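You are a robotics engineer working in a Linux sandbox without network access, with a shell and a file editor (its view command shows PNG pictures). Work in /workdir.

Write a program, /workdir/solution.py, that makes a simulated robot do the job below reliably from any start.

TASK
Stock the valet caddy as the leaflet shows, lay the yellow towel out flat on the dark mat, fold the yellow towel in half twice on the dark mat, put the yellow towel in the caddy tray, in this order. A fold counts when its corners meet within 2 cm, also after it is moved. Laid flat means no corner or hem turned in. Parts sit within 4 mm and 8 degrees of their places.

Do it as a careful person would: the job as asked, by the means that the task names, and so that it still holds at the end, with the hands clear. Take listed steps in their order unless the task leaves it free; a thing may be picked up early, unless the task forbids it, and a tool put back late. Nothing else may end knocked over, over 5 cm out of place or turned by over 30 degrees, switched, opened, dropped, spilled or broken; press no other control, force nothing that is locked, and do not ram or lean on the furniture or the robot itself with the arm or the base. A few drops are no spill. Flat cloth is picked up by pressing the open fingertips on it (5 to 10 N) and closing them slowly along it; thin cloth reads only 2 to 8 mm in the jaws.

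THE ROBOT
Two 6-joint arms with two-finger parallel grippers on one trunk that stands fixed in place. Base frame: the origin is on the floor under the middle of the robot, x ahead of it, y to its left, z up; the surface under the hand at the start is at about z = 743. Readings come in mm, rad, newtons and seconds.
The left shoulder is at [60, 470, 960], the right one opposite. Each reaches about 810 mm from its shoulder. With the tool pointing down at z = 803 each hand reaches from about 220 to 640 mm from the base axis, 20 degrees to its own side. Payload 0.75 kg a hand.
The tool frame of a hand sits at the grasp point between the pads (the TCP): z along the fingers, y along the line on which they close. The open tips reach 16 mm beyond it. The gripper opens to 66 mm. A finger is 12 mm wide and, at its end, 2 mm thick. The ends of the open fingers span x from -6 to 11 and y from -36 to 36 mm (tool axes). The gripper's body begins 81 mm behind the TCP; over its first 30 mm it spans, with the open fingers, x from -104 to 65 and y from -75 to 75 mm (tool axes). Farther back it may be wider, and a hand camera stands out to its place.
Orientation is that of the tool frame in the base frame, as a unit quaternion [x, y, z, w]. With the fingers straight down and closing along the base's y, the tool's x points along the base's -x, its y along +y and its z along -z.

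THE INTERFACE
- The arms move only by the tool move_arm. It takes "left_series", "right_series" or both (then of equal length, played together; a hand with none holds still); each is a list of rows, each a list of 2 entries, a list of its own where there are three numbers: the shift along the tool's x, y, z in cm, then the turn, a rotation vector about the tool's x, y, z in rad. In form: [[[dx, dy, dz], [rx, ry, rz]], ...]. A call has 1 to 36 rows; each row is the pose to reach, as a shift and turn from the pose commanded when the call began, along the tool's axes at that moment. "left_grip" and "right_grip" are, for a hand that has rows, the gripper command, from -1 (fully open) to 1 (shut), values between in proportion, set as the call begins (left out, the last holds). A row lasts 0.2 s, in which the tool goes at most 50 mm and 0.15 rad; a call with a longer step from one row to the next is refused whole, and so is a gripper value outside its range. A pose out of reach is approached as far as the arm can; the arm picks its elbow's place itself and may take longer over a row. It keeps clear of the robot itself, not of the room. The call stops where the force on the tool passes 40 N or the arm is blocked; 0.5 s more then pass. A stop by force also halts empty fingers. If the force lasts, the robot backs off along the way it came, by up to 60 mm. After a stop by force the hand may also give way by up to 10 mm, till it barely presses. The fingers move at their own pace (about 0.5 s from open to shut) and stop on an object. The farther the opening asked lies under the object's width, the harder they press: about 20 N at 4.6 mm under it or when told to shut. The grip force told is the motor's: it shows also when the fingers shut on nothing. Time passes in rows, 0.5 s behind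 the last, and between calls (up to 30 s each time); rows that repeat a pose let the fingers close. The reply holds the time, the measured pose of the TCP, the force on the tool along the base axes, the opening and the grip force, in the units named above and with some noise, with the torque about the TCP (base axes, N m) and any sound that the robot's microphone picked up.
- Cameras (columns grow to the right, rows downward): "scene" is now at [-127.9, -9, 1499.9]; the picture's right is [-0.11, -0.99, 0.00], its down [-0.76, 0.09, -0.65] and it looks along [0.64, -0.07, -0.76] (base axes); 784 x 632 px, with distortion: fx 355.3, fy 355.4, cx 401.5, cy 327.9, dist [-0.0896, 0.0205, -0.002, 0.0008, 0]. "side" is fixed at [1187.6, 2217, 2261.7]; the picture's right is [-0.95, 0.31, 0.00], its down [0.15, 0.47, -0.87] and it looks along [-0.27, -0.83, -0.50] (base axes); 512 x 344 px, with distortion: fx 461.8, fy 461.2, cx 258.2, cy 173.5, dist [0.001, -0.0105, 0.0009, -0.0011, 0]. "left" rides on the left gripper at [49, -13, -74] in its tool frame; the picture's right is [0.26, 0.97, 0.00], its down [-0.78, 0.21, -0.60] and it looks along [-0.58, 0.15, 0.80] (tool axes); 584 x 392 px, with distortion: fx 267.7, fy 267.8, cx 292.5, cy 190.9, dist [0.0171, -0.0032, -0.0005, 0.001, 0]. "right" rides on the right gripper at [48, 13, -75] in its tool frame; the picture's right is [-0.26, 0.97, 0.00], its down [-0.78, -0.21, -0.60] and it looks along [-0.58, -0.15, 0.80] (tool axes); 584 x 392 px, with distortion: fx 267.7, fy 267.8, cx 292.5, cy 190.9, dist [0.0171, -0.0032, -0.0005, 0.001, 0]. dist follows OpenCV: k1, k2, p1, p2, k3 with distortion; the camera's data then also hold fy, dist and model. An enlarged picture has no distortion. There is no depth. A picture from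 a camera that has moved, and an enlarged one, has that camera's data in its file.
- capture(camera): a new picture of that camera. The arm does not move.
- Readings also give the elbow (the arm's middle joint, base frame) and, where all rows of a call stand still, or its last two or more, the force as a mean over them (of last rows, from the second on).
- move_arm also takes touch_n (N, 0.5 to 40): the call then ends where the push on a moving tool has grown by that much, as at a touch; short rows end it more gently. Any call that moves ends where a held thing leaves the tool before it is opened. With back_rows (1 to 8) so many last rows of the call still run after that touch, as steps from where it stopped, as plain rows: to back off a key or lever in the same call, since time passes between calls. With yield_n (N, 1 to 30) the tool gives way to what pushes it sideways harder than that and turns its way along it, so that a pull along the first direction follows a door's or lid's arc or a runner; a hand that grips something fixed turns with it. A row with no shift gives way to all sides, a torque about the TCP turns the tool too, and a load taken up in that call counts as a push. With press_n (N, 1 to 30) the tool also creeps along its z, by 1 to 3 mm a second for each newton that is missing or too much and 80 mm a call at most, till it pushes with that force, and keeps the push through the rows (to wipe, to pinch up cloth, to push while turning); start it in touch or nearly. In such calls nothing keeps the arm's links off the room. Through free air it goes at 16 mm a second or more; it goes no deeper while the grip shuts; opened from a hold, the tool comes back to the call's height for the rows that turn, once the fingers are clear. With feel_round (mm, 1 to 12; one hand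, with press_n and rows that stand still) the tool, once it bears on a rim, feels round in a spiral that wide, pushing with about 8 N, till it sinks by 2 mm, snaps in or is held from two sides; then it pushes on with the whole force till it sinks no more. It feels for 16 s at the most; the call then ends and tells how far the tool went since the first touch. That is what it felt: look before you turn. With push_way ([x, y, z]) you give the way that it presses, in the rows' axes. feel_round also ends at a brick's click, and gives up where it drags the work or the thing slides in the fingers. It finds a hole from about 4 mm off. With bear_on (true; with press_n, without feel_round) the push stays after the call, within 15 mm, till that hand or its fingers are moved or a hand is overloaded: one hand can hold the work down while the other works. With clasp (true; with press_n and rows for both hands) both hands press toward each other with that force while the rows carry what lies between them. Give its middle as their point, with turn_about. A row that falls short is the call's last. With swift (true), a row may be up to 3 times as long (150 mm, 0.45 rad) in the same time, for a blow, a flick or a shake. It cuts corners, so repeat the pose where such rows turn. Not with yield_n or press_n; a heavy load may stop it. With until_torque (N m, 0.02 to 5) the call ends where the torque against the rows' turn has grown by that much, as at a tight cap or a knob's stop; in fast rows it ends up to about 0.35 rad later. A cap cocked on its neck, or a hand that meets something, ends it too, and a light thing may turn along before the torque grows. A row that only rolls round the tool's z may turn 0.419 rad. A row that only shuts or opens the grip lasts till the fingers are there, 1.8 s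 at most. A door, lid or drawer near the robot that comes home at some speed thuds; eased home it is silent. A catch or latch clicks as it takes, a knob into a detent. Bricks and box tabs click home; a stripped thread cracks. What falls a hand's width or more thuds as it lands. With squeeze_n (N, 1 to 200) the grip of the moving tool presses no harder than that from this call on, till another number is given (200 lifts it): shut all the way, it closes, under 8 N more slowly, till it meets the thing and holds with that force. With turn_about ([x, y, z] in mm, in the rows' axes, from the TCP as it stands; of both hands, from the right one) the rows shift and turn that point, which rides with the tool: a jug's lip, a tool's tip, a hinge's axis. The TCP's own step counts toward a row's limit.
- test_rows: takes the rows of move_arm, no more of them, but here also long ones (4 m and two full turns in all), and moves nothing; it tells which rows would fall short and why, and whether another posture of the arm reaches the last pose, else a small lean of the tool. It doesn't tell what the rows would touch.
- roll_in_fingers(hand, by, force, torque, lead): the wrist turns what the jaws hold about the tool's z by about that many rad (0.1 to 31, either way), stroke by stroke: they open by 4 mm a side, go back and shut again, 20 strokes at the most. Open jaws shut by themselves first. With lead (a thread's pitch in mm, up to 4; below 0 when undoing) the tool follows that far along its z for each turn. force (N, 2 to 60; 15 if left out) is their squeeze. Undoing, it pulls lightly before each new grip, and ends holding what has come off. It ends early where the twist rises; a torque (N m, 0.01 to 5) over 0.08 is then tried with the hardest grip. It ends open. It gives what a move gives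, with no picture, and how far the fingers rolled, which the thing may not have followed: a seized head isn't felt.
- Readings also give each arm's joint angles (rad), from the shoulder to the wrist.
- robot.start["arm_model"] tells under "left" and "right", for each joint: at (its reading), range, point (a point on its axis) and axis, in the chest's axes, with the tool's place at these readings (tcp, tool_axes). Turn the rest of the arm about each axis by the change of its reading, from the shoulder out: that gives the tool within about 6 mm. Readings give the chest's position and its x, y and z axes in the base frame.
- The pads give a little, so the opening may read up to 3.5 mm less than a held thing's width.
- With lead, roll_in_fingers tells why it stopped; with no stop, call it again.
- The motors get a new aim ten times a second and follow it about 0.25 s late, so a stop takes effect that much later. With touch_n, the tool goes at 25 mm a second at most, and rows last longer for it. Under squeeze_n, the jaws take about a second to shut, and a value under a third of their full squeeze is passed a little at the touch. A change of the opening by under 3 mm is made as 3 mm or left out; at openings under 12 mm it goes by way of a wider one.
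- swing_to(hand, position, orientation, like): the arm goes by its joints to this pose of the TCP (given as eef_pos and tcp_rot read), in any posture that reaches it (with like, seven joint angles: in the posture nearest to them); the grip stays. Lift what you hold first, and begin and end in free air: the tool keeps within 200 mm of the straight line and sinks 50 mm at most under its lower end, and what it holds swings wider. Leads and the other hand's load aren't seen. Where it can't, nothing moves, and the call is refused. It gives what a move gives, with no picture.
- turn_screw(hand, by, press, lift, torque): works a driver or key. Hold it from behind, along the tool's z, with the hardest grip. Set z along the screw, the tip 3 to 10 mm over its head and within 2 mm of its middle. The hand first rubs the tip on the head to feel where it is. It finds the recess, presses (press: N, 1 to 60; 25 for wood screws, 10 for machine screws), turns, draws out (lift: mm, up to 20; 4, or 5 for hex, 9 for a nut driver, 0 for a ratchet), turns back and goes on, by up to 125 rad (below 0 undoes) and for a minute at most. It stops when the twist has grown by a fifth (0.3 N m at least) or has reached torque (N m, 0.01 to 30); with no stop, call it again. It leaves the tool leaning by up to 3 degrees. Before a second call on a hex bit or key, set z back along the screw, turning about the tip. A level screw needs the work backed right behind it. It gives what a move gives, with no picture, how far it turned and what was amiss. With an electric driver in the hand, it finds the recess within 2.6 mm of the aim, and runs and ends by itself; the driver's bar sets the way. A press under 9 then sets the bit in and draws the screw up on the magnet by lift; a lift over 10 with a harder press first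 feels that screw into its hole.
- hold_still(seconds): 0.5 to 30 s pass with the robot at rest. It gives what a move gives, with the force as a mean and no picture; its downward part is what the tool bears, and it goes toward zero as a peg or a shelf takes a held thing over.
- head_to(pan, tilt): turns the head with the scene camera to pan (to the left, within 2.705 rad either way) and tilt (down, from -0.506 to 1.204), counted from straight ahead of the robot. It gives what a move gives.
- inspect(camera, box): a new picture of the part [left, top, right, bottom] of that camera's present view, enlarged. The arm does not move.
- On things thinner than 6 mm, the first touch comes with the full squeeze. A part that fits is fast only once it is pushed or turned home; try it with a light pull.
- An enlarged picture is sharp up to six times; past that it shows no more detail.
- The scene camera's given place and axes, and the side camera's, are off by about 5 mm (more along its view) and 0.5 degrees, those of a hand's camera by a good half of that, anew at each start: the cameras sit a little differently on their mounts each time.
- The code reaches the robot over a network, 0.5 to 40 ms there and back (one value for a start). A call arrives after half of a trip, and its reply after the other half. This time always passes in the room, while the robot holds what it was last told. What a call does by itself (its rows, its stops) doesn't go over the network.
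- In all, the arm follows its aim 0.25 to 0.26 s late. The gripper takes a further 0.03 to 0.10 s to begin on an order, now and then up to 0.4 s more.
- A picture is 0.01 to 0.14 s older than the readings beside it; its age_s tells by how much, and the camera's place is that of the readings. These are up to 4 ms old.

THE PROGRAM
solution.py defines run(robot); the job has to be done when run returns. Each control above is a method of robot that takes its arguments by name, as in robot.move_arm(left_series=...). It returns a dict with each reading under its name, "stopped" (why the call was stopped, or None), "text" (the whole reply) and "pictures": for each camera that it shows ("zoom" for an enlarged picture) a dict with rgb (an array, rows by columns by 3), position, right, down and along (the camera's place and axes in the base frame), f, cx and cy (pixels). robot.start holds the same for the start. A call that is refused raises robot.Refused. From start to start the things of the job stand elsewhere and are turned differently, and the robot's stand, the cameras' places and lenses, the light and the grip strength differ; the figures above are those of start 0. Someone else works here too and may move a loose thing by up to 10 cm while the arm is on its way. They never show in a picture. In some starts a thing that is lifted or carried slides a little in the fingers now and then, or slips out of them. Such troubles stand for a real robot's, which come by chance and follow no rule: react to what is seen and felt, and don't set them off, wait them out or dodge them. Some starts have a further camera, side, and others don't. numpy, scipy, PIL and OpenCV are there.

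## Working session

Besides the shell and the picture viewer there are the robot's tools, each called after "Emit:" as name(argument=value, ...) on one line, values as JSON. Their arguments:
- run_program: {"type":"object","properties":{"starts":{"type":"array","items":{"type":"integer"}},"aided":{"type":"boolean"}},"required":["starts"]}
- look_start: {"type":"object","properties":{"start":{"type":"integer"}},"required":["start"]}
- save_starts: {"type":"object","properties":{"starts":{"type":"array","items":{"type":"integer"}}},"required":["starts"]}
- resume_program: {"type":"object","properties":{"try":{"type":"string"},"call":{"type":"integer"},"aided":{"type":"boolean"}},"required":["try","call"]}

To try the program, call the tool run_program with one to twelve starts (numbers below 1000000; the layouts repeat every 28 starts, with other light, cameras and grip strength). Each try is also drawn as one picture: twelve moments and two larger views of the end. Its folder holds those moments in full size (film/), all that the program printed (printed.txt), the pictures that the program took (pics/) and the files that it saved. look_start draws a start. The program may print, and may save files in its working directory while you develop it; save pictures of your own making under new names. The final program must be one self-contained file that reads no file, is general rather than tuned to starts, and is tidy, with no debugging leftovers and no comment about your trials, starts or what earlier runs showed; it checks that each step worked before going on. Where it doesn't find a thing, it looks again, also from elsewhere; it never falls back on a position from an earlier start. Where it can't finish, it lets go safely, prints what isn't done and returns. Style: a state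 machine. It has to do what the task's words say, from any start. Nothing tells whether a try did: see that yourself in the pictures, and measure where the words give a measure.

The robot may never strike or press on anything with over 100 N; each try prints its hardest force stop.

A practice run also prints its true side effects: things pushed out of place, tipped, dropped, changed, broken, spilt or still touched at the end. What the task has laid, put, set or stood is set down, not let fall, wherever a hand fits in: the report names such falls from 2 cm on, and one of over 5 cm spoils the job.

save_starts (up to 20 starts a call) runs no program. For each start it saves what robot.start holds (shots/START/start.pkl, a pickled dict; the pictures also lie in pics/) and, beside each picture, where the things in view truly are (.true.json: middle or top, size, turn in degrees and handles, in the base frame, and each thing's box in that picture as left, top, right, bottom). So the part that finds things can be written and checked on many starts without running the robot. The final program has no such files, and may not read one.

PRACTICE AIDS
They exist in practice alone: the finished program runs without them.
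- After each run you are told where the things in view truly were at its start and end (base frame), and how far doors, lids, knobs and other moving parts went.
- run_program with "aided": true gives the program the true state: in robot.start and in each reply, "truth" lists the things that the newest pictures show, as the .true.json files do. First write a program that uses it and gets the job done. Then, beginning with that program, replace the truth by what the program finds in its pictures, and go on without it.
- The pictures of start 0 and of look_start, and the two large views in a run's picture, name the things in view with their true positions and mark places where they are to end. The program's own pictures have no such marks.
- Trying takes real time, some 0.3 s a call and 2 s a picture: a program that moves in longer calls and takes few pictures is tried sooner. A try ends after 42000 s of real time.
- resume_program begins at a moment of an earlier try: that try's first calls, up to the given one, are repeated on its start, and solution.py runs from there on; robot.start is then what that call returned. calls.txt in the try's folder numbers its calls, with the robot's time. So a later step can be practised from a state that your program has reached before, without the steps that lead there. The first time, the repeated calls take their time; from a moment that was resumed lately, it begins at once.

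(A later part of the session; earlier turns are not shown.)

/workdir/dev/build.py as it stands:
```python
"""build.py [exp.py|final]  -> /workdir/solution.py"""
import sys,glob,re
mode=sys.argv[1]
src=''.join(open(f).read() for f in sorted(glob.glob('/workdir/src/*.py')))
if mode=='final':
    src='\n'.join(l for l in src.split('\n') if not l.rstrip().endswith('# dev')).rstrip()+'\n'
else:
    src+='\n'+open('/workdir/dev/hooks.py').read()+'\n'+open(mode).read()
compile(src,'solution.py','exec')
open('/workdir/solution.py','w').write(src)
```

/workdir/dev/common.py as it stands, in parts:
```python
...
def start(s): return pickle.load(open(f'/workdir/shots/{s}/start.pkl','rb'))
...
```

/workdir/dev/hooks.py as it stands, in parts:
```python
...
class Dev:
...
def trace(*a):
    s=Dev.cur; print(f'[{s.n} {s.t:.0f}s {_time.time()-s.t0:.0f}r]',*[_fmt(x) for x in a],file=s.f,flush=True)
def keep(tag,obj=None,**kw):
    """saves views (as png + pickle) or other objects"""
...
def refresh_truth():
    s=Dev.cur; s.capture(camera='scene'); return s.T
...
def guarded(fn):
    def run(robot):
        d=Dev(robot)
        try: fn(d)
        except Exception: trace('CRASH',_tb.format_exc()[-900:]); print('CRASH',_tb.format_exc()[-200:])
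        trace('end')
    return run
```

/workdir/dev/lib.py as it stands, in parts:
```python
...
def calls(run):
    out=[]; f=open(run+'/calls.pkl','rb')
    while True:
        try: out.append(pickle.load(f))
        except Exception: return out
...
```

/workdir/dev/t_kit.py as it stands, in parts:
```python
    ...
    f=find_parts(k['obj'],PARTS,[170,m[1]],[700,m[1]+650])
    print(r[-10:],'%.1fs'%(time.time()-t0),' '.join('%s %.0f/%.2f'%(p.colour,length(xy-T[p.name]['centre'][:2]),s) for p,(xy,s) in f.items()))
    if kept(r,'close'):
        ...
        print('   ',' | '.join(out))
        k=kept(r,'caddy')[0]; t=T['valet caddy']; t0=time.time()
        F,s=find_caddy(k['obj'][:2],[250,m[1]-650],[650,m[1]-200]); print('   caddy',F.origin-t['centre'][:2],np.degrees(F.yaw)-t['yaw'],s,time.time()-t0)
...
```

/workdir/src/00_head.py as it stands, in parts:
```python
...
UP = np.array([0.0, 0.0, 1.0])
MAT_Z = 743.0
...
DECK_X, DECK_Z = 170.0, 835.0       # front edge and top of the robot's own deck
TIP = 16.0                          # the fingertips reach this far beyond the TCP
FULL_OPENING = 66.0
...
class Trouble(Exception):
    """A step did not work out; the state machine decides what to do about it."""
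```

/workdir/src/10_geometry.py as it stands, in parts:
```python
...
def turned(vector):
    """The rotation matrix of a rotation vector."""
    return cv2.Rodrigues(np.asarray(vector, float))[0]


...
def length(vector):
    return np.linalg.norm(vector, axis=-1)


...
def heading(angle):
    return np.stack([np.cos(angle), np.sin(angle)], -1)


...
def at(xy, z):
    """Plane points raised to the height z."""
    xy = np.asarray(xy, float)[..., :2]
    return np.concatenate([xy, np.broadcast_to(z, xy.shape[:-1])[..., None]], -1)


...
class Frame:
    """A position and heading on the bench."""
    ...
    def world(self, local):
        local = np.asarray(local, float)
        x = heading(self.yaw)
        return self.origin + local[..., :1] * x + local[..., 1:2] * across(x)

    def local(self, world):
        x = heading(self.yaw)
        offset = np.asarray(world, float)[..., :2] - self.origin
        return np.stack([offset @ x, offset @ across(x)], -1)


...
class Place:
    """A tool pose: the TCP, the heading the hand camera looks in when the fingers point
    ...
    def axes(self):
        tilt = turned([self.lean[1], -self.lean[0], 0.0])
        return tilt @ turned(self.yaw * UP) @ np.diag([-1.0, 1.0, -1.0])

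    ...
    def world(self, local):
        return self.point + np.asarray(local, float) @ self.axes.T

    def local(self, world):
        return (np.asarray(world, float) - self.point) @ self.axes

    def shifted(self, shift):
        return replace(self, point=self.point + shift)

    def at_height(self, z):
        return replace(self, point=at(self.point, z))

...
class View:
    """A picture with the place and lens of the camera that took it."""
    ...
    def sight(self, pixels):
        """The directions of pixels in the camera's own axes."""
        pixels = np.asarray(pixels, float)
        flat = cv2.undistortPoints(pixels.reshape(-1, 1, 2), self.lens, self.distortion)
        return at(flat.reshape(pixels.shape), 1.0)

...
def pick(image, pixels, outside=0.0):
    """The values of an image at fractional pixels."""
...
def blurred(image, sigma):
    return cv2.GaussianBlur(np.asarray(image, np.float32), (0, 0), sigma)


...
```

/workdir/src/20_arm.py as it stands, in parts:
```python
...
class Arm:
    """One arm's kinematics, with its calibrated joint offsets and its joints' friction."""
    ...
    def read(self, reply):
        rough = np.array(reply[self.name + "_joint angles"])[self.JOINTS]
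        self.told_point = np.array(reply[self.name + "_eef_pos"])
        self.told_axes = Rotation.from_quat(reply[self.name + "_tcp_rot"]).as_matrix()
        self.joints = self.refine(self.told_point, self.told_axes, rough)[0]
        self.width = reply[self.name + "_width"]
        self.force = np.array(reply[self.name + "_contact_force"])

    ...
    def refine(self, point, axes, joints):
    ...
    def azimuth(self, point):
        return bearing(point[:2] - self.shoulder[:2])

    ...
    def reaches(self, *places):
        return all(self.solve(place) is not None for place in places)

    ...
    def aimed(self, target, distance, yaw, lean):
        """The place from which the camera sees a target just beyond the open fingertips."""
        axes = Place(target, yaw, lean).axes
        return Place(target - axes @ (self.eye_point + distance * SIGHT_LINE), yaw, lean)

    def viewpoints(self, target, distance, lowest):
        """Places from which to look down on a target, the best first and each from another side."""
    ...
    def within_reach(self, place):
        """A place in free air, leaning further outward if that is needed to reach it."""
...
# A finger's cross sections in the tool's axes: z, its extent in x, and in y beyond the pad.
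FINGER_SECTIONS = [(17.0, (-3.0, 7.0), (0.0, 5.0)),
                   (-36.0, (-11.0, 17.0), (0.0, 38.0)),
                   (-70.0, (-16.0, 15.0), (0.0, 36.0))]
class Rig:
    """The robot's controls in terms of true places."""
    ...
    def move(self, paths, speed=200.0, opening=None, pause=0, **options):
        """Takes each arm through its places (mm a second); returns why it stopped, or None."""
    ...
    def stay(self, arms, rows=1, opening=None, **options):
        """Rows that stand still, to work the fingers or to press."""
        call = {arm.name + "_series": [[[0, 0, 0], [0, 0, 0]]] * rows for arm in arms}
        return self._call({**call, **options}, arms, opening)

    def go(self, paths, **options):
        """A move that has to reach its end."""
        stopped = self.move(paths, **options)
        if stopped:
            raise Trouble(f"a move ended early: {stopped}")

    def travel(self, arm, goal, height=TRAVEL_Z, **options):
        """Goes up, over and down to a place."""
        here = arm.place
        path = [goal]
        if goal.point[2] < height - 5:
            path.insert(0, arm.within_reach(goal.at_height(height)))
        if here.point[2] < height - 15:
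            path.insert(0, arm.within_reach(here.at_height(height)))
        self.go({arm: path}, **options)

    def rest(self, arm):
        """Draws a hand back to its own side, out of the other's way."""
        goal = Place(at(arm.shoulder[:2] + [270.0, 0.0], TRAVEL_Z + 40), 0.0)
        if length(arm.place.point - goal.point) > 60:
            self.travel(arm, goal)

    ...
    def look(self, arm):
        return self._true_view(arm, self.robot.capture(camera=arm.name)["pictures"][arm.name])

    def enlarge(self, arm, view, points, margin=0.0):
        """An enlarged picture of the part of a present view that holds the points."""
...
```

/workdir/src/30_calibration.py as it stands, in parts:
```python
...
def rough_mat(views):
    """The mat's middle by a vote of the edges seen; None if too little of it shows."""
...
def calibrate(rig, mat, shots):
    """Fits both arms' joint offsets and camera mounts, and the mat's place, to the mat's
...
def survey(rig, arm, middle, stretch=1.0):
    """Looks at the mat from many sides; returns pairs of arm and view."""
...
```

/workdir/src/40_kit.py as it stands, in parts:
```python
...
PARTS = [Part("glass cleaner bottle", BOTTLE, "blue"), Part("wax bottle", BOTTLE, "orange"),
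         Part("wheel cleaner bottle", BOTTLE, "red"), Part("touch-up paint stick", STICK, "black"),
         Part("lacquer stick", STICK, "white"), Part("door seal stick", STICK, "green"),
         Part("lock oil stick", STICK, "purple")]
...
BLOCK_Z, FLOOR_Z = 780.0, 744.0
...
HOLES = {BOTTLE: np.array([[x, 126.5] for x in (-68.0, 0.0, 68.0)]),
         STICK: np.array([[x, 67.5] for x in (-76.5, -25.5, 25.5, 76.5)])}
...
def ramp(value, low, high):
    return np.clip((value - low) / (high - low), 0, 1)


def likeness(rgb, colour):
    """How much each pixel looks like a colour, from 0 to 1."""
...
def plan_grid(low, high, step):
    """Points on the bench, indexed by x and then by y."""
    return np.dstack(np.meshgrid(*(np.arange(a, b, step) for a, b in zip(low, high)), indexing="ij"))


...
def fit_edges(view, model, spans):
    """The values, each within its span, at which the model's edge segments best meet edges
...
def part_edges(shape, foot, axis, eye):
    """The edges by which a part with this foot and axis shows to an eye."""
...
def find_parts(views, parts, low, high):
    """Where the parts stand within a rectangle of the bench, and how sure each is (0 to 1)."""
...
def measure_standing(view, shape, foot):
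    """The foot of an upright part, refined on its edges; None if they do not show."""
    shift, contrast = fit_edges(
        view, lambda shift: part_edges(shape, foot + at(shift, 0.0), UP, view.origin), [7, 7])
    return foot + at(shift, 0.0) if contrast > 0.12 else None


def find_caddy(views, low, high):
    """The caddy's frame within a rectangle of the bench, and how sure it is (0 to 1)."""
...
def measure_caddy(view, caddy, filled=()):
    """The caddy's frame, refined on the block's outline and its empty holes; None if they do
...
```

View /workdir/view/a.png

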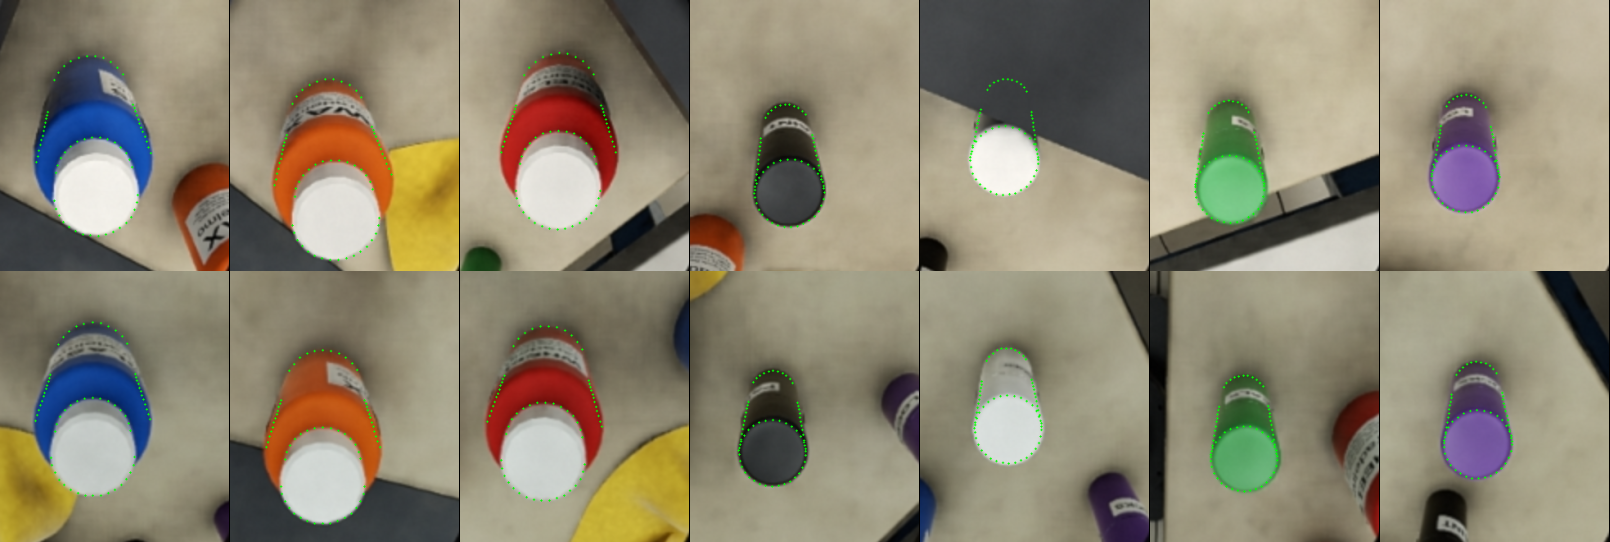

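```bash
cd /workdir; cat >> src/40_kit.py <<'E'
def caddy_drawings(view):
    """The corner pixels of dark four-sided drawings on white paper, the squarest first."""
    colour = blurred(view.rgb, 0.7)
    value, chroma = colour.max(2), np.ptp(colour, axis=2)
    paper = (chroma < 0.16 * value) & (value > 0.7 * np.percentile(value[view.free], 90))
    found = []
    for contour in cv2.findContours(paper.astype(np.uint8), cv2.RETR_LIST, cv2.CHAIN_APPROX_NONE)[0]:
        area, hull = cv2.contourArea(contour), cv2.convexHull(contour)
        if area < 0.003 * view.lens[0, 0] ** 2 or len(hull) < 4:
            continue
        corners = cv2.approxPolyN(hull.astype(np.float32), 4).reshape(-1, 2)
        inside = cv2.fillConvexPoly(np.zeros(paper.shape, np.uint8), hull, 1) > 0
        red, green, blue = np.median(colour[inside], 0)
        filling = area / (cv2.contourArea(corners) + 1)
        if (len(corners) == 4 and filling > 0.88 and view.free[inside].all()
                and min(green, blue) > 1.2 * red and paper[inside].mean() < 0.3):
            found.append((filling, corners))
    return [corners for _, corners in sorted(found, key=lambda pair: -pair[0])]


def read_drawing(view, corners):
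    """Each part's hole as a drawing of the caddy from above shows it; None if it does not."""
    if cv2.contourArea(corners, oriented=True) > 0:
        corners = corners[::-1]
    outline = np.float32([[-102, -161], [102, -161], [102, 161], [-102, 161]])
    patch = plan_grid([-1, -1], [1.01, 1.01], 0.1).reshape(-1, 2)
    patch = patch[length(patch) <= 1]
    maps = {part: likeness(view.rgb, part.colour) for part in PARTS}
    maps[PARTS[4]] = ramp(view.rgb.min(2) / np.percentile(view.rgb.min(2), 90), 0.45, 0.65)
    for turn in range(4):
        warp = cv2.getPerspectiveTransform(outline, np.roll(corners, turn, 0).astype(np.float32))
        layout, clear = {}, True
        for shape, holes in HOLES.items():
            parts = [part for part in PARTS if part.shape is shape]
            spots = cv2.perspectiveTransform(holes[:, None] + (shape.radius + 8) * patch, warp)
            shares = np.array([pick(maps[part], spots).mean(1) * (part.colour != "black") for part in parts])
            trace('shares', turn, shares)  # dev
            for row, column in zip(*linear_sum_assignment(-shares)):
                layout[parts[row]] = holes[column]
                rivals = np.delete(shares[row], column).max()
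                clear &= parts[row].colour == "black" or shares[row, column] > 0.03 + 2 * rivals
        if clear:
            return layout
    return None


E
python3 - <<'E'
p='/workdir/src/20_arm.py'; s=open(p).read()
s=s.replace("""[(17.0, (-3.0, 7.0), (0.0, 5.0)),
""","""[(17.0, (-5.0, 7.0), (0.0, 3.0)),
                   (-14.0, (-8.0, 15.0), (0.0, 14.0)),
""")
s=s.replace('''    def travel(self''','''    def settle(self, arm, goal, spot=np.zeros(3), within=0.6, tries=5):
        """Corrects until a spot that rides with the tool stands where the goal has it."""
        for _ in range(tries):
            miss = arm.place.world(spot) - goal.world(spot)
            tilt = length(arm.place.lean - goal.lean)
            trace('  settle', miss, tilt * 1000)  # dev
            if length(miss[:2]) < within and abs(miss[2]) < 4 * within and tilt < 0.02 * within:
                return
            self.go({arm: goal})

    def travel(self''')
open(p,'w').write(s)
E
cat > src/50_handling.py <<'E'
# ---------------------------------------------------------------- handling the parts

HOVER_Z = 905.0     # the open fingers clear the bottles


def hand_points(opening):
    """Points on the fingers, the camera and the gripper's body, in the tool's axes."""
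    points = []
    for (z0, xs0, ys0), (z1, xs1, ys1) in zip(FINGER_SECTIONS, FINGER_SECTIONS[1:]):
        for share in np.linspace(0, 1, 5):
            xs, ys = (np.add(a, share * np.subtract(b, a)) for a, b in ((xs0, xs1), (ys0, ys1)))
            points += [[x, side * (opening / 2 + y), z0 + share * (z1 - z0)] for side in (1, -1)
                       for x in np.linspace(*xs, 3) for y in np.linspace(*ys, 3)]
    points += [[x, y, -62] for x in (35, 55, 75) for y in (-35, 0, 35)]
    points += [[x, y, -81] for x in np.linspace(-104, 65, 9) for y in np.linspace(-75, 75, 7)]
    return np.array(points)


def clearance(place, opening, standing):
    """How far the hand at a place stays from the robot's deck and the standing parts."""
    points = place.world(hand_points(opening))
    gaps = [np.maximum(points[:, 0] - DECK_X, points[:, 2] - DECK_Z)]
    for shape, foot in standing:
        apart, above = length(points[:, :2] - foot[:2]), points[:, 2] - foot[2]
        gaps += [np.maximum(apart - shape.radius, above - shape.height + shape.cap),
                 np.maximum(apart - shape.top_radius, above - shape.height)]
    return np.min(gaps)


@dataclass
class Load:
    """How an upright part sits in the fingers: its foot in the tool's axes, and how far the
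    tool leans along its heading."""
    shape: Shape
    foot: np.ndarray
    pitch: float

    @classmethod
    def planned(cls, shape, pitch):
        return cls(shape, shape.grip * np.array([math.sin(pitch), 0.0, math.cos(pitch)]), pitch)

    @property
    def axis(self):
        return -np.array([math.sin(self.pitch), 0.0, math.cos(self.pitch)])

    @property
    def opening(self):
        return 2 * self.shape.radius + 11

    def place(self, foot, yaw):
        """The tool's place with the part upright on this foot."""
        place = Place(np.zeros(3), yaw, self.pitch * heading(yaw))
        return place.shifted(foot - place.world(self.foot))


def best_grip(arm, loads, foot, standing):
    """The load and tool place that suit a part standing on this foot best."""
    best = (-math.inf, None, None)
    for load, roll in itertools.product(loads, np.arange(-2.6, 2.61, 0.13)):
        place = load.place(foot, arm.azimuth(foot) + roll)
        gap = clearance(place, load.opening, standing)
        merit = min(gap, 8) + 0.3 * min(gap, 25) - 20 * abs(load.pitch) - 0.7 * abs(roll)
        spare = at(10 * heading(arm.azimuth(foot)), 50.0)
        if merit > best[0] and arm.reaches(place, place.shifted(spare)):
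            best = (merit, load, place)
            chosen = gap  # dev
    if best[1] is None:
        raise Trouble(f"the {arm.name} hand does not reach {np.round(foot)}")
    trace('  grip gap', chosen, 'pitch', best[1].pitch, 'roll', best[2].yaw - arm.azimuth(foot))  # dev
    return best[1:]


def grips(shape):
    return [Load.planned(shape, pitch) for pitch in (0.0, 0.12, -0.12, 0.25, -0.25, 0.4)]


def measure_held(view, tool, load):
    """The load as the hand's picture shows it; None if the part's edges do not show."""
    def changed(values):
        moved = replace(load, pitch=load.pitch + values[2])
        middle = load.foot + load.shape.grip * load.axis + [values[0], values[1], 0.0]
        return replace(moved, foot=middle - (load.shape.grip + values[3]) * moved.axis)

    def edges(values):
        moved = changed(values)
        return part_edges(load.shape, tool.world(moved.foot), tool.axes @ moved.axis, view.origin)

    values, contrast = fit_edges(view, edges, [3, 2.5, 0.05, 6])
    trace('  held', values * [1, 1, 1000, 1], contrast)  # dev
    return changed(values) if contrast > 0.1 else None


E
cat > exp/base.py <<'E'
def setup(robot):
    rig=Rig(robot); L,R=rig.arms
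    mat=rough_mat([View(p) for k,p in robot.start['pictures'].items() if k!='side'])
    mid=mat.origin if mat else np.array([430.,0.])
    for a in rig.arms: rig.rest(a)
    shots=survey(rig,L,mid)+survey(rig,R,mid)
    mat=rough_mat([v for a,v in shots])
    mat,mis=calibrate(rig,mat,shots)
    T=refresh_truth()
    trace('cal',mat.origin,mat.yaw*1000,mis,T['dark mat']['top'],L.offsets*1000,L.mount,R.offsets*1000,R.mount)
    keep('cal',dict(mat=mat,L=(L.offsets,L.mount),R=(R.offsets,R.mount)))
    return rig,mat,T
E
cat > exp/e2b.py <<'E'
def take(rig,arm,part,foot,loads,standing):
    load,place=best_grip(arm,loads,foot,standing)
    hover=arm.within_reach(place.at_height(max(HOVER_Z if standing else 0,foot[2]+part.shape.height+45)))
    rig.travel(arm,hover,height=hover.point[2],opening=load.opening,pause=1)
    v=rig.look(arm); keep('hover',v)
    xy,s=find_parts([v],[part],foot[:2]-70,foot[:2]+70)[part]
    f=measure_standing(v,part.shape,at(xy,foot[2])); trace(part.colour,'seen',s,f-foot,'truth',f[:2]-Dev.cur.T[part.name]['centre'][:2]); foot=f
    place=load.place(foot,place.yaw)
    above=place.at_height(foot[2]+part.shape.height+TIP+8)
    rig.go({arm:above},speed=80); rig.settle(arm,above,within=1.0)
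    st=rig.move({arm:place},speed=60,touch_n=8); trace('down',st,arm.place.point-place.point,(arm.place.lean-place.lean)*1000)
    rig.settle(arm,place,within=1.0,tries=3)
    rig.stay([arm],3,opening=0); t=arm.place
    up=UP@t.axes; f=t.local(foot); trace('shut',arm.width,f,up)
    load=Load(part.shape,f*[1,0,1],math.atan2(-up[0],-up[2]))
    rig.go({arm:load.place(foot+25*UP,place.yaw)},speed=80)
    v=rig.look(arm); keep('held',v,tool=arm.place,load=(load.foot,load.pitch),part=part.name); measure_held(v,arm.place,load)
    return load,place.yaw
def main(robot):
    rig,mat,T=setup(robot); L,R=rig.arms
    layout=None
    for dy in (-200,-50,-350):
        p=R.aimed(at(mat.origin+[290,dy],850.),400,0.,np.array([.7,0])); rig.go({R:R.within_reach(p)},pause=2); v=rig.look(R); keep('leaf',v)
        for c in caddy_drawings(v)[:3]:
            z=rig.enlarge(R,v,v.origin+300*v.sight(c)@v.axes.T,8); keep('leafz',z)
            for c2 in caddy_drawings(z)[:1]: layout=layout or read_drawing(z,c2)
        trace('leaflet',dy,layout and [layout[p][0] for p in PARTS])
        if layout: break
    layout=dict(zip(PARTS,np.vstack(list(HOLES.values()))))
    vs=[]
    for p in R.viewpoints(at(mat.origin+[0,-440],780.),420,950)[:2]: rig.go({R:p},pause=2); vs.append(rig.look(R))
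    caddy,s=find_caddy(vs,[250,mat.origin[1]-650],[650,mat.origin[1]-200]); trace('caddy',caddy.origin,caddy.yaw,s); rig.rest(R)
    vs=[]
    for dx,dy in [(-130,330),(-130,480),(20,480),(20,330)]:
        rig.go({L:L.viewpoints(at(mat.origin+[dx,dy],800.),360,980)[0]},pause=2); vs.append(rig.look(L))
    keep('items',vs)
    found=find_parts(vs,PARTS,[170,mat.origin[1]],[700,mat.origin[1]+650])
    trace(' '.join('%s %.0f/%.2f'%(p.colour,length(xy-T[p.name]['centre'][:2]),s) for p,(xy,s) in found.items()))
    feet={p:at(T[p.name]['centre'],740.) for p in PARTS}; done=[]
    spot=np.array([max(mat.origin[0]-160,290),0,MAT_Z])
    for part in PARTS:
        foot=feet.pop(part); standing=[(p.shape,f) for p,f in feet.items()]
        load,yaw=take(rig,L,part,foot,grips(part.shape),standing)
        _,place=best_grip(L,[load],spot,standing)
        rig.travel(L,place.shifted(12*UP),height=place.point[2]+140)
        rig.settle(L,place.shifted(12*UP),load.foot,within=1.5,tries=2)
        st=rig.move({L:place.shifted(-10*UP)},speed=25,touch_n=4); trace('set',st,L.place.world(load.foot)-spot,L.force,(L.place.lean-place.lean)*1000)
        put=at(L.place.world(load.foot),MAT_Z)
        rig.stay([L],3,opening=load.opening); rig.go({L:L.place.shifted(75*UP)},speed=120); rig.rest(L)
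        hole=layout[part]; st_c=[(p.shape,at(caddy.world(layout[p]),FLOOR_Z)) for p in done]
        load,place=best_grip(R,grips(part.shape),at(caddy.world(hole),FLOOR_Z),st_c)
        rig.travel(R,R.within_reach(place.at_height(920.)),height=950,opening=FULL_OPENING,pause=1); v=rig.look(R); keep('caddy',v)
        c=measure_caddy(v,caddy,[layout[p] for p in done]); trace('caddy',c and (c.origin-caddy.origin,c.yaw-caddy.yaw)); caddy=c or caddy
        rig.go({R:R.within_reach(R.place.at_height(950.))})
        load,yaw=take(rig,R,part,put,[load],[])
        goal=load.place(at(caddy.world(hole),BLOCK_Z+6),place.yaw)
        rig.travel(R,goal.shifted(15*UP),height=goal.point[2]+100); rig.go({R:goal},speed=40); rig.settle(R,goal,load.foot)
        v=rig.look(R); keep('over',v,tool=R.place,load=(load.foot,load.pitch),part=part.name,hole=caddy.world(hole)); measure_held(v,R.place,load)
        for k in range(3):
            st=rig.move({R:goal.shifted(-50*UP)},speed=25,touch_n=4); f=R.place.world(load.foot); trace('insert',st,f-at(caddy.world(hole),BLOCK_Z),R.force)
            if f[2]<FLOOR_Z+6: break
            if f[2]>BLOCK_Z-6:
                rig.stay([R],3,press_n=6,feel_round=4); trace('felt',R.place.world(load.foot)-at(caddy.world(hole),BLOCK_Z))
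                goal=replace(goal,point=at(R.place.point,goal.point[2]))
        rig.stay([R],3,opening=load.opening); rig.go({R:R.place.shifted(70*UP)},speed=100); done.append(part)
        T=refresh_truth(); t=T['valet caddy']; F=Frame(np.array(t['centre'][:2]),math.radians(t['yaw']))
        trace('RESULT',part.colour,F.local(T[part.name]['centre']),T[part.name]['centre'][2],T[part.name]['tilt'],t['centre'])
        rig.go({R:R.within_reach(R.place.at_height(960.))})
run=guarded(main)
E
cat exp/base.py exp/e2b.py > exp/e2.py; python3 dev/build.py exp/e2.py
```

```text
(no output)
```

Emit:
run_program(starts=[5,3,8], aided=true)

```text
start 5: the program ran to its end; ended at 315 s after 212 calls; force stops 1, the hardest at 55 N; side effects: valet paint is still touched; picture: runs/013_start5/film.png
truly, at the start (base frame, mm): valet caddy middle [531.0, -583.0, 760.0], turned -31.0 degrees; glass cleaner bottle middle [467.0, 308.0, 800.0], turned -119.0 degrees; wax bottle middle [324.0, 342.0, 800.0], turned -11.0 degrees; wheel cleaner bottle middle [360.0, 181.0, 800.0], turned 109.0 degrees; touch-up paint stick middle [394.0, 265.0, 782.0], turned -8.0 degrees; lacquer stick middle [330.0, 115.0, 782.0], turned 87.0 degrees; door seal stick middle [343.0, 266.0, 782.0], turned 169.0 degrees; lock oil stick middle [389.0, 118.0, 782.0], turned 159.0 degrees; yellow towel middle [602.0, 248.0, 759.0], its own corners [[578.0, 275.0, 741.0], [691.0, 199.0, 759.0], [647.0, 211.0, 779.0], [491.0, 319.0, 748.0]], 28% lying open; dark mat top [485.0, -160.0, 743.0], turned -90.0 degrees; caddy tray top [501.0, -634.0, 744.0], turned -31.0 degrees
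truly, at the end (base frame, mm): valet caddy middle [530.0, -580.0, 760.0], turned -31.0 degrees; glass cleaner bottle middle [537.0, -435.0, 808.0], turned 143.0 degrees; wax bottle middle [594.0, -471.0, 808.0], turned 4.0 degrees; wheel cleaner bottle middle [654.0, -505.0, 808.0], turned -180.0 degrees; touch-up paint stick middle [328.0, 7.0, 787.0], turned -67.0 degrees; lacquer stick middle [330.0, 115.0, 782.0], turned 87.0 degrees; door seal stick middle [343.0, 266.0, 782.0], turned 169.0 degrees; lock oil stick middle [389.0, 118.0, 782.0], turned 159.0 degrees; yellow towel middle [601.0, 248.0, 759.0], its own corners [[578.0, 275.0, 741.0], [691.0, 199.0, 759.0], [646.0, 210.0, 779.0], [483.0, 323.0, 741.0]], 29% lying open; dark mat top [485.0, -160.0, 743.0], turned -90.0 degrees; caddy tray top [500.0, -631.0, 744.0], turned -31.0 degrees
CRASH run_path>.Trouble: a move ended early: stopped in row 1 (right hand): the force on the tool passed its limit at 55 N (the readings are from after the stop); the commanded pose is now the measured one

start 3: the program ran to its end; ended at 319 s after 184 calls; force stops 1, the hardest at 41 N; side effects: valet wheel is still touched; picture: runs/013_start3/film.png
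truly, at the start (base frame, mm): valet caddy middle [388.0, -419.0, 760.0], turned -96.0 degrees; glass cleaner bottle middle [223.0, 265.0, 800.0], turned 141.0 degrees; wax bottle middle [310.0, 257.0, 800.0], turned -130.0 degrees; wheel cleaner bottle middle [218.0, 481.0, 800.0], turned -55.0 degrees; touch-up paint stick middle [288.0, 331.0, 782.0], turned -143.0 degrees; lacquer stick middle [192.0, 346.0, 782.0], turned 170.0 degrees; door seal stick middle [320.0, 520.0, 782.0], turned -83.0 degrees; lock oil stick middle [383.0, 431.0, 782.0], turned 105.0 degrees; yellow towel middle [491.0, 307.0, 760.0], its own corners [[504.0, 342.0, 741.0], [582.0, 278.0, 774.0], [580.0, 320.0, 769.0], [343.0, 269.0, 742.0]], 28% lying open; dark mat top [385.0, -10.0, 743.0], turned -90.0 degrees; caddy tray top [329.0, -413.0, 744.0], turned -96.0 degrees
truly, at the end (base frame, mm): valet caddy middle [388.0, -419.0, 760.0], turned -96.0 degrees; glass cleaner bottle middle [537.0, -478.0, 801.0], turned 112.0 degrees; wax bottle middle [516.0, -432.0, 808.0], turned -155.0 degrees; wheel cleaner bottle middle [512.0, -507.0, 879.0], turned -132.0 degrees; touch-up paint stick middle [288.0, 331.0, 782.0], turned -143.0 degrees; lacquer stick middle [192.0, 346.0, 782.0], turned 170.0 degrees; door seal stick middle [320.0, 520.0, 782.0], turned -83.0 degrees; lock oil stick middle [383.0, 431.0, 782.0], turned 105.0 degrees; yellow towel middle [491.0, 307.0, 760.0], its own corners [[504.0, 342.0, 741.0], [582.0, 278.0, 774.0], [580.0, 320.0, 769.0], [343.0, 269.0, 742.0]], 28% lying open; dark mat top [385.0, -10.0, 743.0], turned -90.0 degrees; caddy tray top [329.0, -413.0, 744.0], turned -96.0 degrees
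CRASH run_path>.Trouble: a move ended early: stopped in row 4 (right hand): the force on the tool passed its limit at 41 N (the readings are from after the stop); the commanded pose is now the measured one

start 8: the program ran to its end; ended at 282 s after 198 calls; force stops 0; side effects: none; picture: runs/013_start8/film.png
truly, at the start (base frame, mm): valet caddy middle [418.0, -484.0, 760.0], turned 16.0 degrees; glass cleaner bottle middle [352.0, 355.0, 800.0], turned -101.0 degrees; wax bottle middle [267.0, 320.0, 800.0], turned 60.0 degrees; wheel cleaner bottle middle [342.0, 247.0, 800.0], turned -127.0 degrees; touch-up paint stick middle [411.0, 451.0, 782.0], turned -54.0 degrees; lacquer stick middle [260.0, 202.0, 782.0], turned -94.0 degrees; door seal stick middle [275.0, 434.0, 782.0], turned -127.0 degrees; lock oil stick middle [251.0, 258.0, 782.0], turned -72.0 degrees; yellow towel middle [545.0, 288.0, 758.0], its own corners [[516.0, 324.0, 747.0], [651.0, 238.0, 764.0], [570.0, 306.0, 780.0], [425.0, 338.0, 741.0]], 27% lying open; dark mat top [435.0, -60.0, 743.0], turned -90.0 degrees; caddy tray top [434.0, -541.0, 744.0], turned 16.0 degrees
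truly, at the end (base frame, mm): valet caddy middle [418.0, -484.0, 760.0], turned 16.0 degrees; glass cleaner bottle middle [317.0, -380.0, 808.0], turned -98.0 degrees; wax bottle middle [382.0, -363.0, 808.0], turned 166.0 degrees; wheel cleaner bottle middle [449.0, -344.0, 808.0], turned -56.0 degrees; touch-up paint stick middle [297.0, -5.0, 785.0], turned -116.0 degrees; lacquer stick middle [260.0, 202.0, 782.0], turned -94.0 degrees; door seal stick middle [275.0, 434.0, 782.0], turned -127.0 degrees; lock oil stick middle [251.0, 258.0, 782.0], turned -72.0 degrees; yellow towel middle [545.0, 288.0, 758.0], its own corners [[516.0, 324.0, 747.0], [651.0, 238.0, 764.0], [570.0, 306.0, 780.0], [425.0, 338.0, 741.0]], 27% lying open; dark mat top [435.0, -60.0, 743.0], turned -90.0 degrees; caddy tray top [434.0, -541.0, 744.0], turned 16.0 degrees
CRASH Dev.cur.T[part.name]['centre'][:2]); foot=f
                                                                                ~^~~~~
TypeError: unsupported operand type(s) for -: 'NoneType' and 'float'
```

```bash
cd /workdir; grep -v -e shares -e settle runs/013_start8/log.txt | cut -c1-170 | head -62; echo; grep -v -e shares runs/013_start3/log.txt | cut -c1-200 | sed -n '2,52p'
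```

```text
[37 62s 87r] cal [430.0,-60.4] 0.28 0.11 [435.00,-60.00,743.00] [11.6,5.1,-1.8,-34.1,24.4,68.1] [-0.74,2.72,3.9,0.0,-0.0,-0.0] [8.9,1.2,-1.5,-25.3,26.1,-35.5] [-0.82,-1.0
[40 68s 91r] leaflet -200 [-68.00,0.00,68.00,-76.50,-25.50,25.50,76.50]
[44 74s 100r] caddy [414.0,-486.4] 0.28 0.67
[53 84s 114r] blue 6/0.95 orange 5/0.81 red 8/0.62 black 2/0.67 white 5/0.83 green 4/0.76 purple 4/0.78
[53 84s 114r]   grip gap 28.59 pitch 0.00 roll -1.56
[55 90s 121r] blue seen 0.82 [-4.51,0.38,0.0] truth [-4.51,0.38]
[57 94s 126r] down None [-0.99,-0.51,-0.14] [-1.03,0.83]
[59 96s 129r] shut 39.50 [-0.9,-0.7,75.7] [-0.0,0.0,-1.0]
[61 97s 131r]   held [-1.3,1.2,9.2,1.0] 0.34
[61 97s 131r]   grip gap 54.07 pitch 0.00 roll -0.00
[65 103s 145r] set stopped in row 1 (left hand): the force on the tool changed by as much as was asked; the commanded pose now lies on the row's line, as far along as the
[68 110s 153r]   grip gap 61.57 pitch 0.00 roll -0.00
[70 112s 155r] caddy contrast 1.00
[70 112s 155r] caddy [[-0.79,2.24],0.00]
[71 112s 156r]   grip gap 55.57 pitch 0.00 roll -0.00
[73 115s 160r] blue seen 0.78 [0.88,-1.77,0.0] truth [-5.2,-0.9]
[77 119s 165r] down stopped in row 1 (right hand): the force on the tool changed by as much as was asked; the commanded pose now lies on the row's line, as far along as t
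[81 122s 169r] shut 39.50 [-3.2,-0.9,71.5] [0.01,0.01,-1.0]
[83 123s 172r]   held [-3.8,-0.5,-58.4,-0.2] 0.71
[86 128s 181r]   held [-0.3,-0.5,47.5,4.0] 0.57
[87 131s 186r] insert stopped in row 9 (right hand): the force on the tool changed by as much as was asked; the commanded pose now lies on the row's line, as far along as
[88 132s 188r] insert stopped in row 2 (right hand): the force on the tool changed by as much as was asked; the commanded pose now lies on the row's line, as far along as
[89 133s 190r] insert stopped in row 2 (right hand): the force on the tool changed by as much as was asked; the commanded pose now lies on the row's line, as far along as
[92 136s 194r] RESULT blue [-68.4,127.8] 808.00 0 [418.00,-484.00,760.00]
[93 137s 195r]   grip gap 27.29 pitch 0.00 roll -0.52
[95 140s 199r] orange seen 0.77 [-4.59,0.74,0.0] truth [-4.59,0.74]
[98 144s 205r] down None [1.27,0.7,0.6] [0.03,-4.47]
[100 146s 208r] shut 39.80 [-0.7,0.9,74.5] [0.0,-0.0,-1.0]
[102 147s 210r]   held [-1.9,1.0,8.3,0.8] 0.32
[102 147s 210r]   grip gap 54.33 pitch -0.00 roll -0.00
[106 154s 221r] set stopped in row 1 (left hand): the force on the tool changed by as much as was asked; the commanded pose now lies on the row's line, as far along as th
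[109 160s 228r]   grip gap 25.63 pitch 0.00 roll 2.60
[111 166s 235r] caddy contrast 0.87
[111 166s 235r] caddy [[0.63,0.05],0.00]
[112 166s 237r]   grip gap 55.59 pitch 0.00 roll -0.00
[114 170s 242r] orange seen 0.85 [0.35,-0.97,0.0] truth [-4.72,-1.22]
[117 176s 247r] down None [1.4,0.55,3.24] [2.9,7.5]
[121 179s 252r] shut 39.80 [-1.0,1.7,73.6] [0.0,-0.0,-1.0]
[123 180s 254r]   held [-1.1,-1.3,14.9,-0.7] 0.58
[129 188s 269r]   held [-1.0,-1.5,7.5,-0.4] 0.70
[130 190s 272r] insert stopped in row 5 (right hand): the force on the tool changed by as much as was asked; the commanded pose now lies on the row's line, as far along a
[131 192s 274r] insert stopped in row 3 (right hand): the force on the tool changed by as much as was asked; the commanded pose now lies on the row's line, as far along a
[132 194s 278r] insert stopped in row 7 (right hand): the force on the tool changed by as much as was asked; the commanded pose now lies on the row's line, as far along a
[135 197s 283r] RESULT orange [-1.3,126.2] 808.00 0 [418.00,-484.00,760.00]
[136 198s 285r]   grip gap 25.96 pitch 0.00 roll 0.13
[138 200s 288r] red seen 0.74 [-4.91,0.94,0.0] truth [-4.91,0.94]
[144 208s 297r] down None [1.34,0.18,0.29] [9.6,-5.1]
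[146 210s 299r] shut 39.50 [-1.4,1.0,75.6] [0.01,-0.0,-1.0]
[148 211s 302r]   held [-1.2,1.1,19.1,0.8] 0.45
[148 211s 302r]   grip gap 54.45 pitch -0.01 roll -0.00
[152 217s 312r] set stopped in row 1 (left hand): the force on the tool changed by as much as was asked; the commanded pose now lies on the row's line, as far along as th
[155 223s 320r]   grip gap 25.50 pitch 0.00 roll 2.60
[157 225s 322r] caddy contrast 0.84
[157 225s 322r] caddy [[-0.22,-0.31],-0.00]
[158 226s 323r]   grip gap 54.83 pitch 0.00 roll -0.00
[160 230s 328r] red seen 0.81 [0.39,-0.66,0.0] truth [-5.4,-1.1]
[164 236s 335r] down None [-1.03,-0.17,1.54] [-0.3,5.5]
[166 238s 338r] shut 39.50 [0.8,1.2,78.6] [-0.0,-0.0,-1.0]
[168 239s 340r]   held [-1.3,-1.1,15.1,-0.4] 0.57
[172 246s 352r]   held [0.0,-1.3,37.6,-0.4] 0.71
[173 248s 357r] insert stopped in row 11 (right hand): the force on the tool changed by as much as was asked; the commanded pose now lies on the row's line, as far along 
[176 251s 362r] RESULT red [68.4,126.0] 808.00 0 [418.00,-484.00,760.00]

[42 67s 91r] leaflet -200 [-68.00,0.00,68.00,-76.50,-25.50,25.50,76.50]
[46 72s 99r] caddy [390.0,-420.1] -1.64 0.78
[55 82s 113r] blue 4/0.65 orange 6/0.68 red 5/1.00 black 1/0.71 white 4/0.77 green 2/0.74 purple 3/0.79
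[55 82s 113r]   grip gap 21.50 pitch 0.00 roll 0.78
[57 85s 117r] blue seen 0.84 [3.21,-0.05,0.0] truth [3.21,-0.05]
[58 86s 119r]   settle [-0.43,0.66,-1.25] 9.36
[59 89s 122r] down None [1.68,1.04,0.55] [-0.47,3.57]
[59 89s 122r]   settle [1.68,1.04,0.55] 3.61
[60 90s 123r]   settle [-0.61,-0.97,-0.03] 1.36
[61 90s 124r]   settle [-1.39,0.83,-1.13] 2.60
[63 93s 128r] shut 39.70 [-0.7,-0.8,76.1] [0.01,0.01,-1.0]
[65 94s 130r]   held [0.3,0.8,5.8,-2.6] 0.54
[65 94s 130r]   grip gap 54.55 pitch -0.01 roll -0.00
[66 98s 137r]   settle [0.3,0.9,-5.7] 14.61
[67 99s 140r] set stopped in row 3 (left hand): the force on the tool changed by as much as was asked; the commanded pose now lies on the row's line, as far along as the tool got [0.67,0.63,1.24] [4.2
[70 106s 148r]   grip gap 269.96 pitch 0.00 roll -0.00
[72 109s 152r] caddy contrast 0.82
[72 109s 152r] caddy [[1.89,1.55],-0.03]
[73 110s 153r]   grip gap 55.27 pitch 0.00 roll -0.00
[75 113s 157r] blue seen 0.89 [-2.11,-1.03,0.0] truth [2.56,-0.4]
[76 114s 158r]   settle [0.22,1.16,0.85] 6.32
[77 114s 159r]   settle [-1.38,1.14,0.11] 4.37
[78 115s 160r]   settle [-0.22,-1.97,-1.11] 8.94
[79 116s 161r]   settle [1.64,0.17,0.76] 5.37
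[80 117s 162r]   settle [-0.79,2.14,-0.39] 8.51
[82 121s 167r] down None [-0.01,1.2,1.67] [1.59,3.23]
[82 121s 167r]   settle [-0.01,1.2,1.67] 3.60
[83 122s 168r]   settle [-0.8,-0.19,-1.75] 0.94
[84 123s 170r] shut 39.70 [-0.6,0.5,74.1] [0.0,0.0,-1.0]
[86 124s 172r]   held [-1.5,-0.1,18.3,1.0] 0.64
[88 130s 182r]   settle [0.63,0.23,-0.06] 3.61
[89 130s 183r]   settle [-1.0,-0.82,-4.15] 2.17
[90 131s 184r]   settle [-0.71,0.12,0.25] 8.51
[91 132s 185r]   settle [1.01,0.55,0.41] 6.68
[92 133s 187r]   settle [-1.12,0.7,0.52] 7.31
[94 133s 189r]   held [-2.3,-0.3,27.4,3.2] 0.66
[95 134s 190r] insert stopped in row 2 (right hand): the force on the tool changed by as much as was asked; the commanded pose now lies on the row's line, as far along as the tool got [2.8,-0.6,7.1] [
[96 152s 226r] felt [1.98,-0.47,-1.1]
[97 154s 229r] insert stopped in row 2 (right hand): the force on the tool changed by as much as was asked; the commanded pose now lies on the row's line, as far along as the tool got [2.13,-0.03,-1.1
[98 171s 262r] felt [-0.8,-2.01,-2.57]
[99 172s 265r] insert stopped in row 2 (right hand): the force on the tool changed by as much as was asked; the commanded pose now lies on the row's line, as far along as the tool got [-0.95,-2.08,-2.
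[100 188s 297r] felt [-6.8,-2.8,-5.4]
[103 192s 304r] RESULT blue [43.0,145.3] 801.00 90 [388.00,-419.00,760.00]
[104 193s 305r]   grip gap 35.86 pitch 0.00 roll -0.00
[106 195s 308r] orange seen 0.86 [3.57,0.21,0.0] truth [3.57,0.21]
[107 196s 309r]   settle [0.11,-1.37,2.01] 2.01
[108 197s 310r]   settle [0.19,1.56,-1.82] 4.66
[109 198s 311r]   settle [-1.01,2.23,-1.62] 7.67
[110 198s 312r]   settle [-0.36,-0.25,0.13] 5.45
[111 202s 316r] down None [-0.16,-2.01,2.11] [7.6,-8.7]
[111 202s 316r]   settle [-0.16,-2.01,2.11] 11.55
```

```bash
cd /workdir; cat > dev/fric.py <<'E'
from lib import *
def series(r,name):
    c=calls(r); arm=Arm(name,dict(c[0][3],pictures=start(0)['pictures'])); out=[]; cmd=None; seg=0
    P,A=arm.told_point.copy(),arm.told_axes.copy(); jc=arm.joints
    for n,nm,kw,rep in c[1:]:
        if nm!='move_arm': continue
        arm.read(rep)
        if name+'_series' not in kw: continue
        if rep['stopped'] or 'press_n' in kw or 'out of reach' in rep['text']: break
        rows=kw[name+'_series']; js=[]
        for sh,tu in rows:
            jc=arm.refine(P+A@np.array(sh)*10,A@turned(tu),jc)[0]; js.append(jc)
        P,A=P+A@np.array(sh)*10,A@turned(tu)
        out.append((n,np.array(js),arm.joints.copy(),arm.force.copy()))
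    return out
if __name__=='__main__':
    np.set_printoptions(precision=1)
    for r,name,lo in (('/workdir/runs/013_start3','right',72),('/workdir/runs/013_start8','left',50),('/workdir/runs/013_start5','right',60)):
        s=series(r,name)
        for a,b in zip(s,s[1:]):
            if b[0]>=lo: print(b[0],len(b[1]),'dcmd',np.clip((b[1][-1]-a[1][-1])*1000,-99,99),'dq',np.clip((b[2]-a[2])*1000,-99,99),'lag',(b[1][-1]-b[2])*1000)
        print()
E
cd dev; python3 fric.py
```

```text
73 2 dcmd [  0.2 -71.5 -93.3  -1.   99.    4.8] dq [ -0.1 -26.6 -80.8   1.4  99.   -5.9] lag [  7.9 -53.    4.4  -0.6  -6.8   7.4]
74 12 dcmd [ 99.   99.  -99.  -38.2 -16.2  10.6] dq [ 99.   99.  -99.  -37.6 -16.7  12.6] lag [ 17.   -3.3 -10.   -1.2  -6.3   5.4]
76 2 dcmd [  8.7   3.3  69.8  29.8 -81.7  -3.2] dq [  9.5   1.1  56.7  23.1 -75.4  -3.7] lag [ 16.2  -1.1   3.1   5.6 -12.6   5.9]
77 1 dcmd [-2.8  1.1  0.8  1.2 15.3  2.2] dq [0.9 1.1 0.5 4.9 2.5 2.5] lag [12.5 -1.1  3.3  1.9  0.3  5.5]
78 1 dcmd [-4.4  0.   0.4 -9.8  1.8 -3. ] dq [-3.5  0.9  2.7 -3.1  7.5 -2.7] lag [11.5 -1.9  1.  -4.9 -5.4  5.2]
79 1 dcmd [  4.  -10.  -13.5  -1.3 -16.9   2.7] dq [ 0.9  0.7 -7.7 -6.2 -3.4  2.4] lag [ 14.6 -12.6  -4.8  -0.1 -18.9   5.5]
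80 1 dcmd [  1.3 -14.5  17.2  11.3  -2.6  -3. ] dq [ 1.5  0.5  3.  11.7 -7.8 -3.2] lag [ 14.4 -27.6   9.4  -0.5 -13.7   5.6]
81 1 dcmd [ -1.8 -11.    2.4 -12.4  16.6   5.2] dq [-0.  -1.7  5.6 -9.7  3.8 -0.5] lag [ 12.6 -37.    6.3  -3.2  -0.9  11.3]
82 6 dcmd [ -1.6  99.   76.7   7.7 -99.    3.4] dq [  0.3  84.   74.7   3.2 -99.    6.4] lag [ 10.7  -4.2   8.2   1.3 -12.4   8.3]
83 1 dcmd [ -1.9   1.1   3.9   0.1  -1.4 -10.8] dq [ 0.   2.7  7.2  0.4 -5.5 -0.3] lag [ 8.7 -5.8  4.9  0.9 -8.4 -2.1]
84 3 dcmd [0. 0. 0. 0. 0. 0.] dq [-2.1  0.2 -0.  -0.1 -0.1 -4.9] lag [10.9 -6.   5.   1.  -8.3  2.8]
85 2 dcmd [  2.5 -71.2 -35.9  -1.1  69.1   3. ] dq [  0.5 -23.2 -22.6   0.2  59.1  -0.8] lag [ 12.9 -54.   -8.4  -0.3   1.6   6.5]
87 18 dcmd [-99.  -99.   99.   27.2 -57.3 -28.4] dq [-99.  -99.   99.   24.  -38.2 -22.4] lag [  3.4 -10.9  14.9   2.9 -17.5   0.5]
88 3 dcmd [  3.4  28.9   8.2 -28.8 -39.8  21. ] dq [ -0.4  32.4   2.4 -21.1 -35.6  14.8] lag [  7.3 -14.4  20.8  -4.8 -21.7   6.7]
89 1 dcmd [  3.9 -39.    6.6  -3.7  -4.3  -3. ] dq [  0.8   0.6  14.   -4.1 -14.3  -0.1] lag [ 10.3 -54.   13.4  -4.4 -11.7   3.8]
90 1 dcmd [  1.4  -4.4 -21.7   2.   21.   -2.2] dq [  2.8   0.3 -16.6  -1.9  22.5   0.2] lag [  8.9 -58.6   8.3  -0.5 -13.2   1.4]
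91 1 dcmd [ -5.1  -4.3  22.5   6.9 -23.4  -2.5] dq [  0.6  -6.6  11.   -1.  -18.4   0.7] lag [  3.3 -56.2  19.8   7.5 -18.2  -1.8]
92 1 dcmd [ -3.9  26.1 -12.2   4.4  16.9  -3.3] dq [-4.7 -0.3  0.1 11.5  7.5 -1.2] lag [  4.1 -29.8   7.5   0.3  -8.8  -3.9]
93 1 dcmd [  6.4  11.1  -5.4 -14.1  -7.5  -0.4] dq [  0.3   0.   -4.7 -11.2   3.5  -3.1] lag [ 10.2 -18.7   6.9  -2.6 -19.8  -1.1]

50 6 dcmd [-63.2  99.  -99.    4.6  99.   19.6] dq [-61.9  99.  -99.    2.6  99.   14.9] lag [  4.5  10.4 -10.1  -6.5   0.3   8.7]
52 6 dcmd [ 99.   71.7 -99.   99.  -32.4  99. ] dq [ 99.   68.9 -99.   99.  -38.8  99. ] lag [  8.2  13.2 -20.6   2.    6.7   9.7]
54 20 dcmd [ 27.1 -99.   99.  -99.  -99.  -99. ] dq [ 28.8 -99.   99.  -99.  -99.  -99. ] lag [  6.5 -11.1   6.3  -7.5  -6.4   6.3]
56 2 dcmd [  2.   85.   51.6  -0.7 -91.6  18.2] dq [  5.5  60.5  49.1  -1.8 -92.4  22.5] lag [ 3.  13.4  8.7 -6.5 -5.6  1.9]
57 6 dcmd [ -7.5  99.   76.6   0.9 -99.  -19.2] dq [  0.   99.   77.6   0.1 -99.  -12.7] lag [-4.5 13.7  7.7 -5.7 -6.2 -4.5]
58 1 dcmd [ -5.    0.7 -10.7   1.5  -0.    3.1] dq [-4.2  2.5 -1.9  0.2 -0.5 -4.4] lag [-5.3 11.8 -1.1 -4.4 -5.7  2.9]
59 3 dcmd [0. 0. 0. 0. 0. 0.] dq [-3.8 -0.5 -0.7  3.8 -2.1  0.5] lag [-1.6 12.3 -0.4 -8.1 -3.6  2.4]
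60 2 dcmd [  0.6 -99.  -25.9   0.5  99.   -4.8] dq [  0.2 -70.4 -19.8  -4.   97.4   0.8] lag [ -1.1 -19.3  -6.5  -3.6  -0.6  -3.2]
62 17 dcmd [ 99.   99.  -99.    6.2  99.   99. ] dq [ 99.   99.  -99.   -4.3  99.   99. ] lag [  0.8   4.9   7.    7.  -10.   -0.7]
63 1 dcmd [-10.5 -44.  -16.5   9.    6.6 -10.8] dq [-4.9 -3.   5.   6.7 -7.6 -8.9] lag [ -4.7 -36.2 -14.5   9.2   4.1  -2.7]
64 1 dcmd [ 2.3 -6.  -8.2 -1.9 14.8 13.8] dq [  0.4 -10.3   0.3  -3.5   4.6  12. ] lag [ -2.9 -31.9 -23.   10.8  14.3  -0.9]

70 8 dcmd [ 51.2  99.  -99.   17.1 -99.   -7.1] dq [ 58.6  99.  -99.   13.1 -99.    2.8] lag [  8.6 -10.1  24.3 -10.7 -20.9  -1.4]
72 1 dcmd [  1.3 -59.6 -71.    0.   99.    1.3] dq [  1.1 -15.5 -52.7   1.7  86.2  -4.3] lag [  8.8 -54.2   6.  -12.4  -7.3   4.2]
73 14 dcmd [ 99.   99.  -99.  -28.4  34.2   6.2] dq [ 99.   99.  -99.  -34.2  32.3   5.9] lag [14.7 -0.9  1.6 -6.6 -5.4  4.6]
75 2 dcmd [  4.2  18.   36.4  33.2 -60.5  -1.9] dq [  7.3  23.1   9.5  26.8 -42.5   0.8] lag [ 11.7  -6.   28.5  -0.2 -23.5   2. ]
76 1 dcmd [ -8.7 -41.2  14.5   0.4  -7.4  -2.5] dq [ -2.   -1.2  23.5   5.8 -16.3  -3.4] lag [  4.9 -46.   19.5  -5.6 -14.6   2.9]
77 1 dcmd [ -0.9  -4.8 -23.1 -11.3  19.9   3.4] dq [ -0.8  -2.3 -10.5  -5.5  15.7   5. ] lag [  4.8 -48.5   6.9 -11.5 -10.3   1.3]
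78 1 dcmd [ -0.2  -2.3   6.1   0.3 -17.6  -6.5] dq [ -0.   -3.9   2.   -6.  -13.1  -1.5] lag [  4.7 -46.9  11.   -5.1 -14.9  -3.7]
79 1 dcmd [-0.2 20.1 -2.4 12.  17.3 -2.7] dq [-0.4  0.6 -1.5 10.4  6.9 -7. ] lag [  4.8 -27.4  10.1  -3.6  -4.5   0.7]
```

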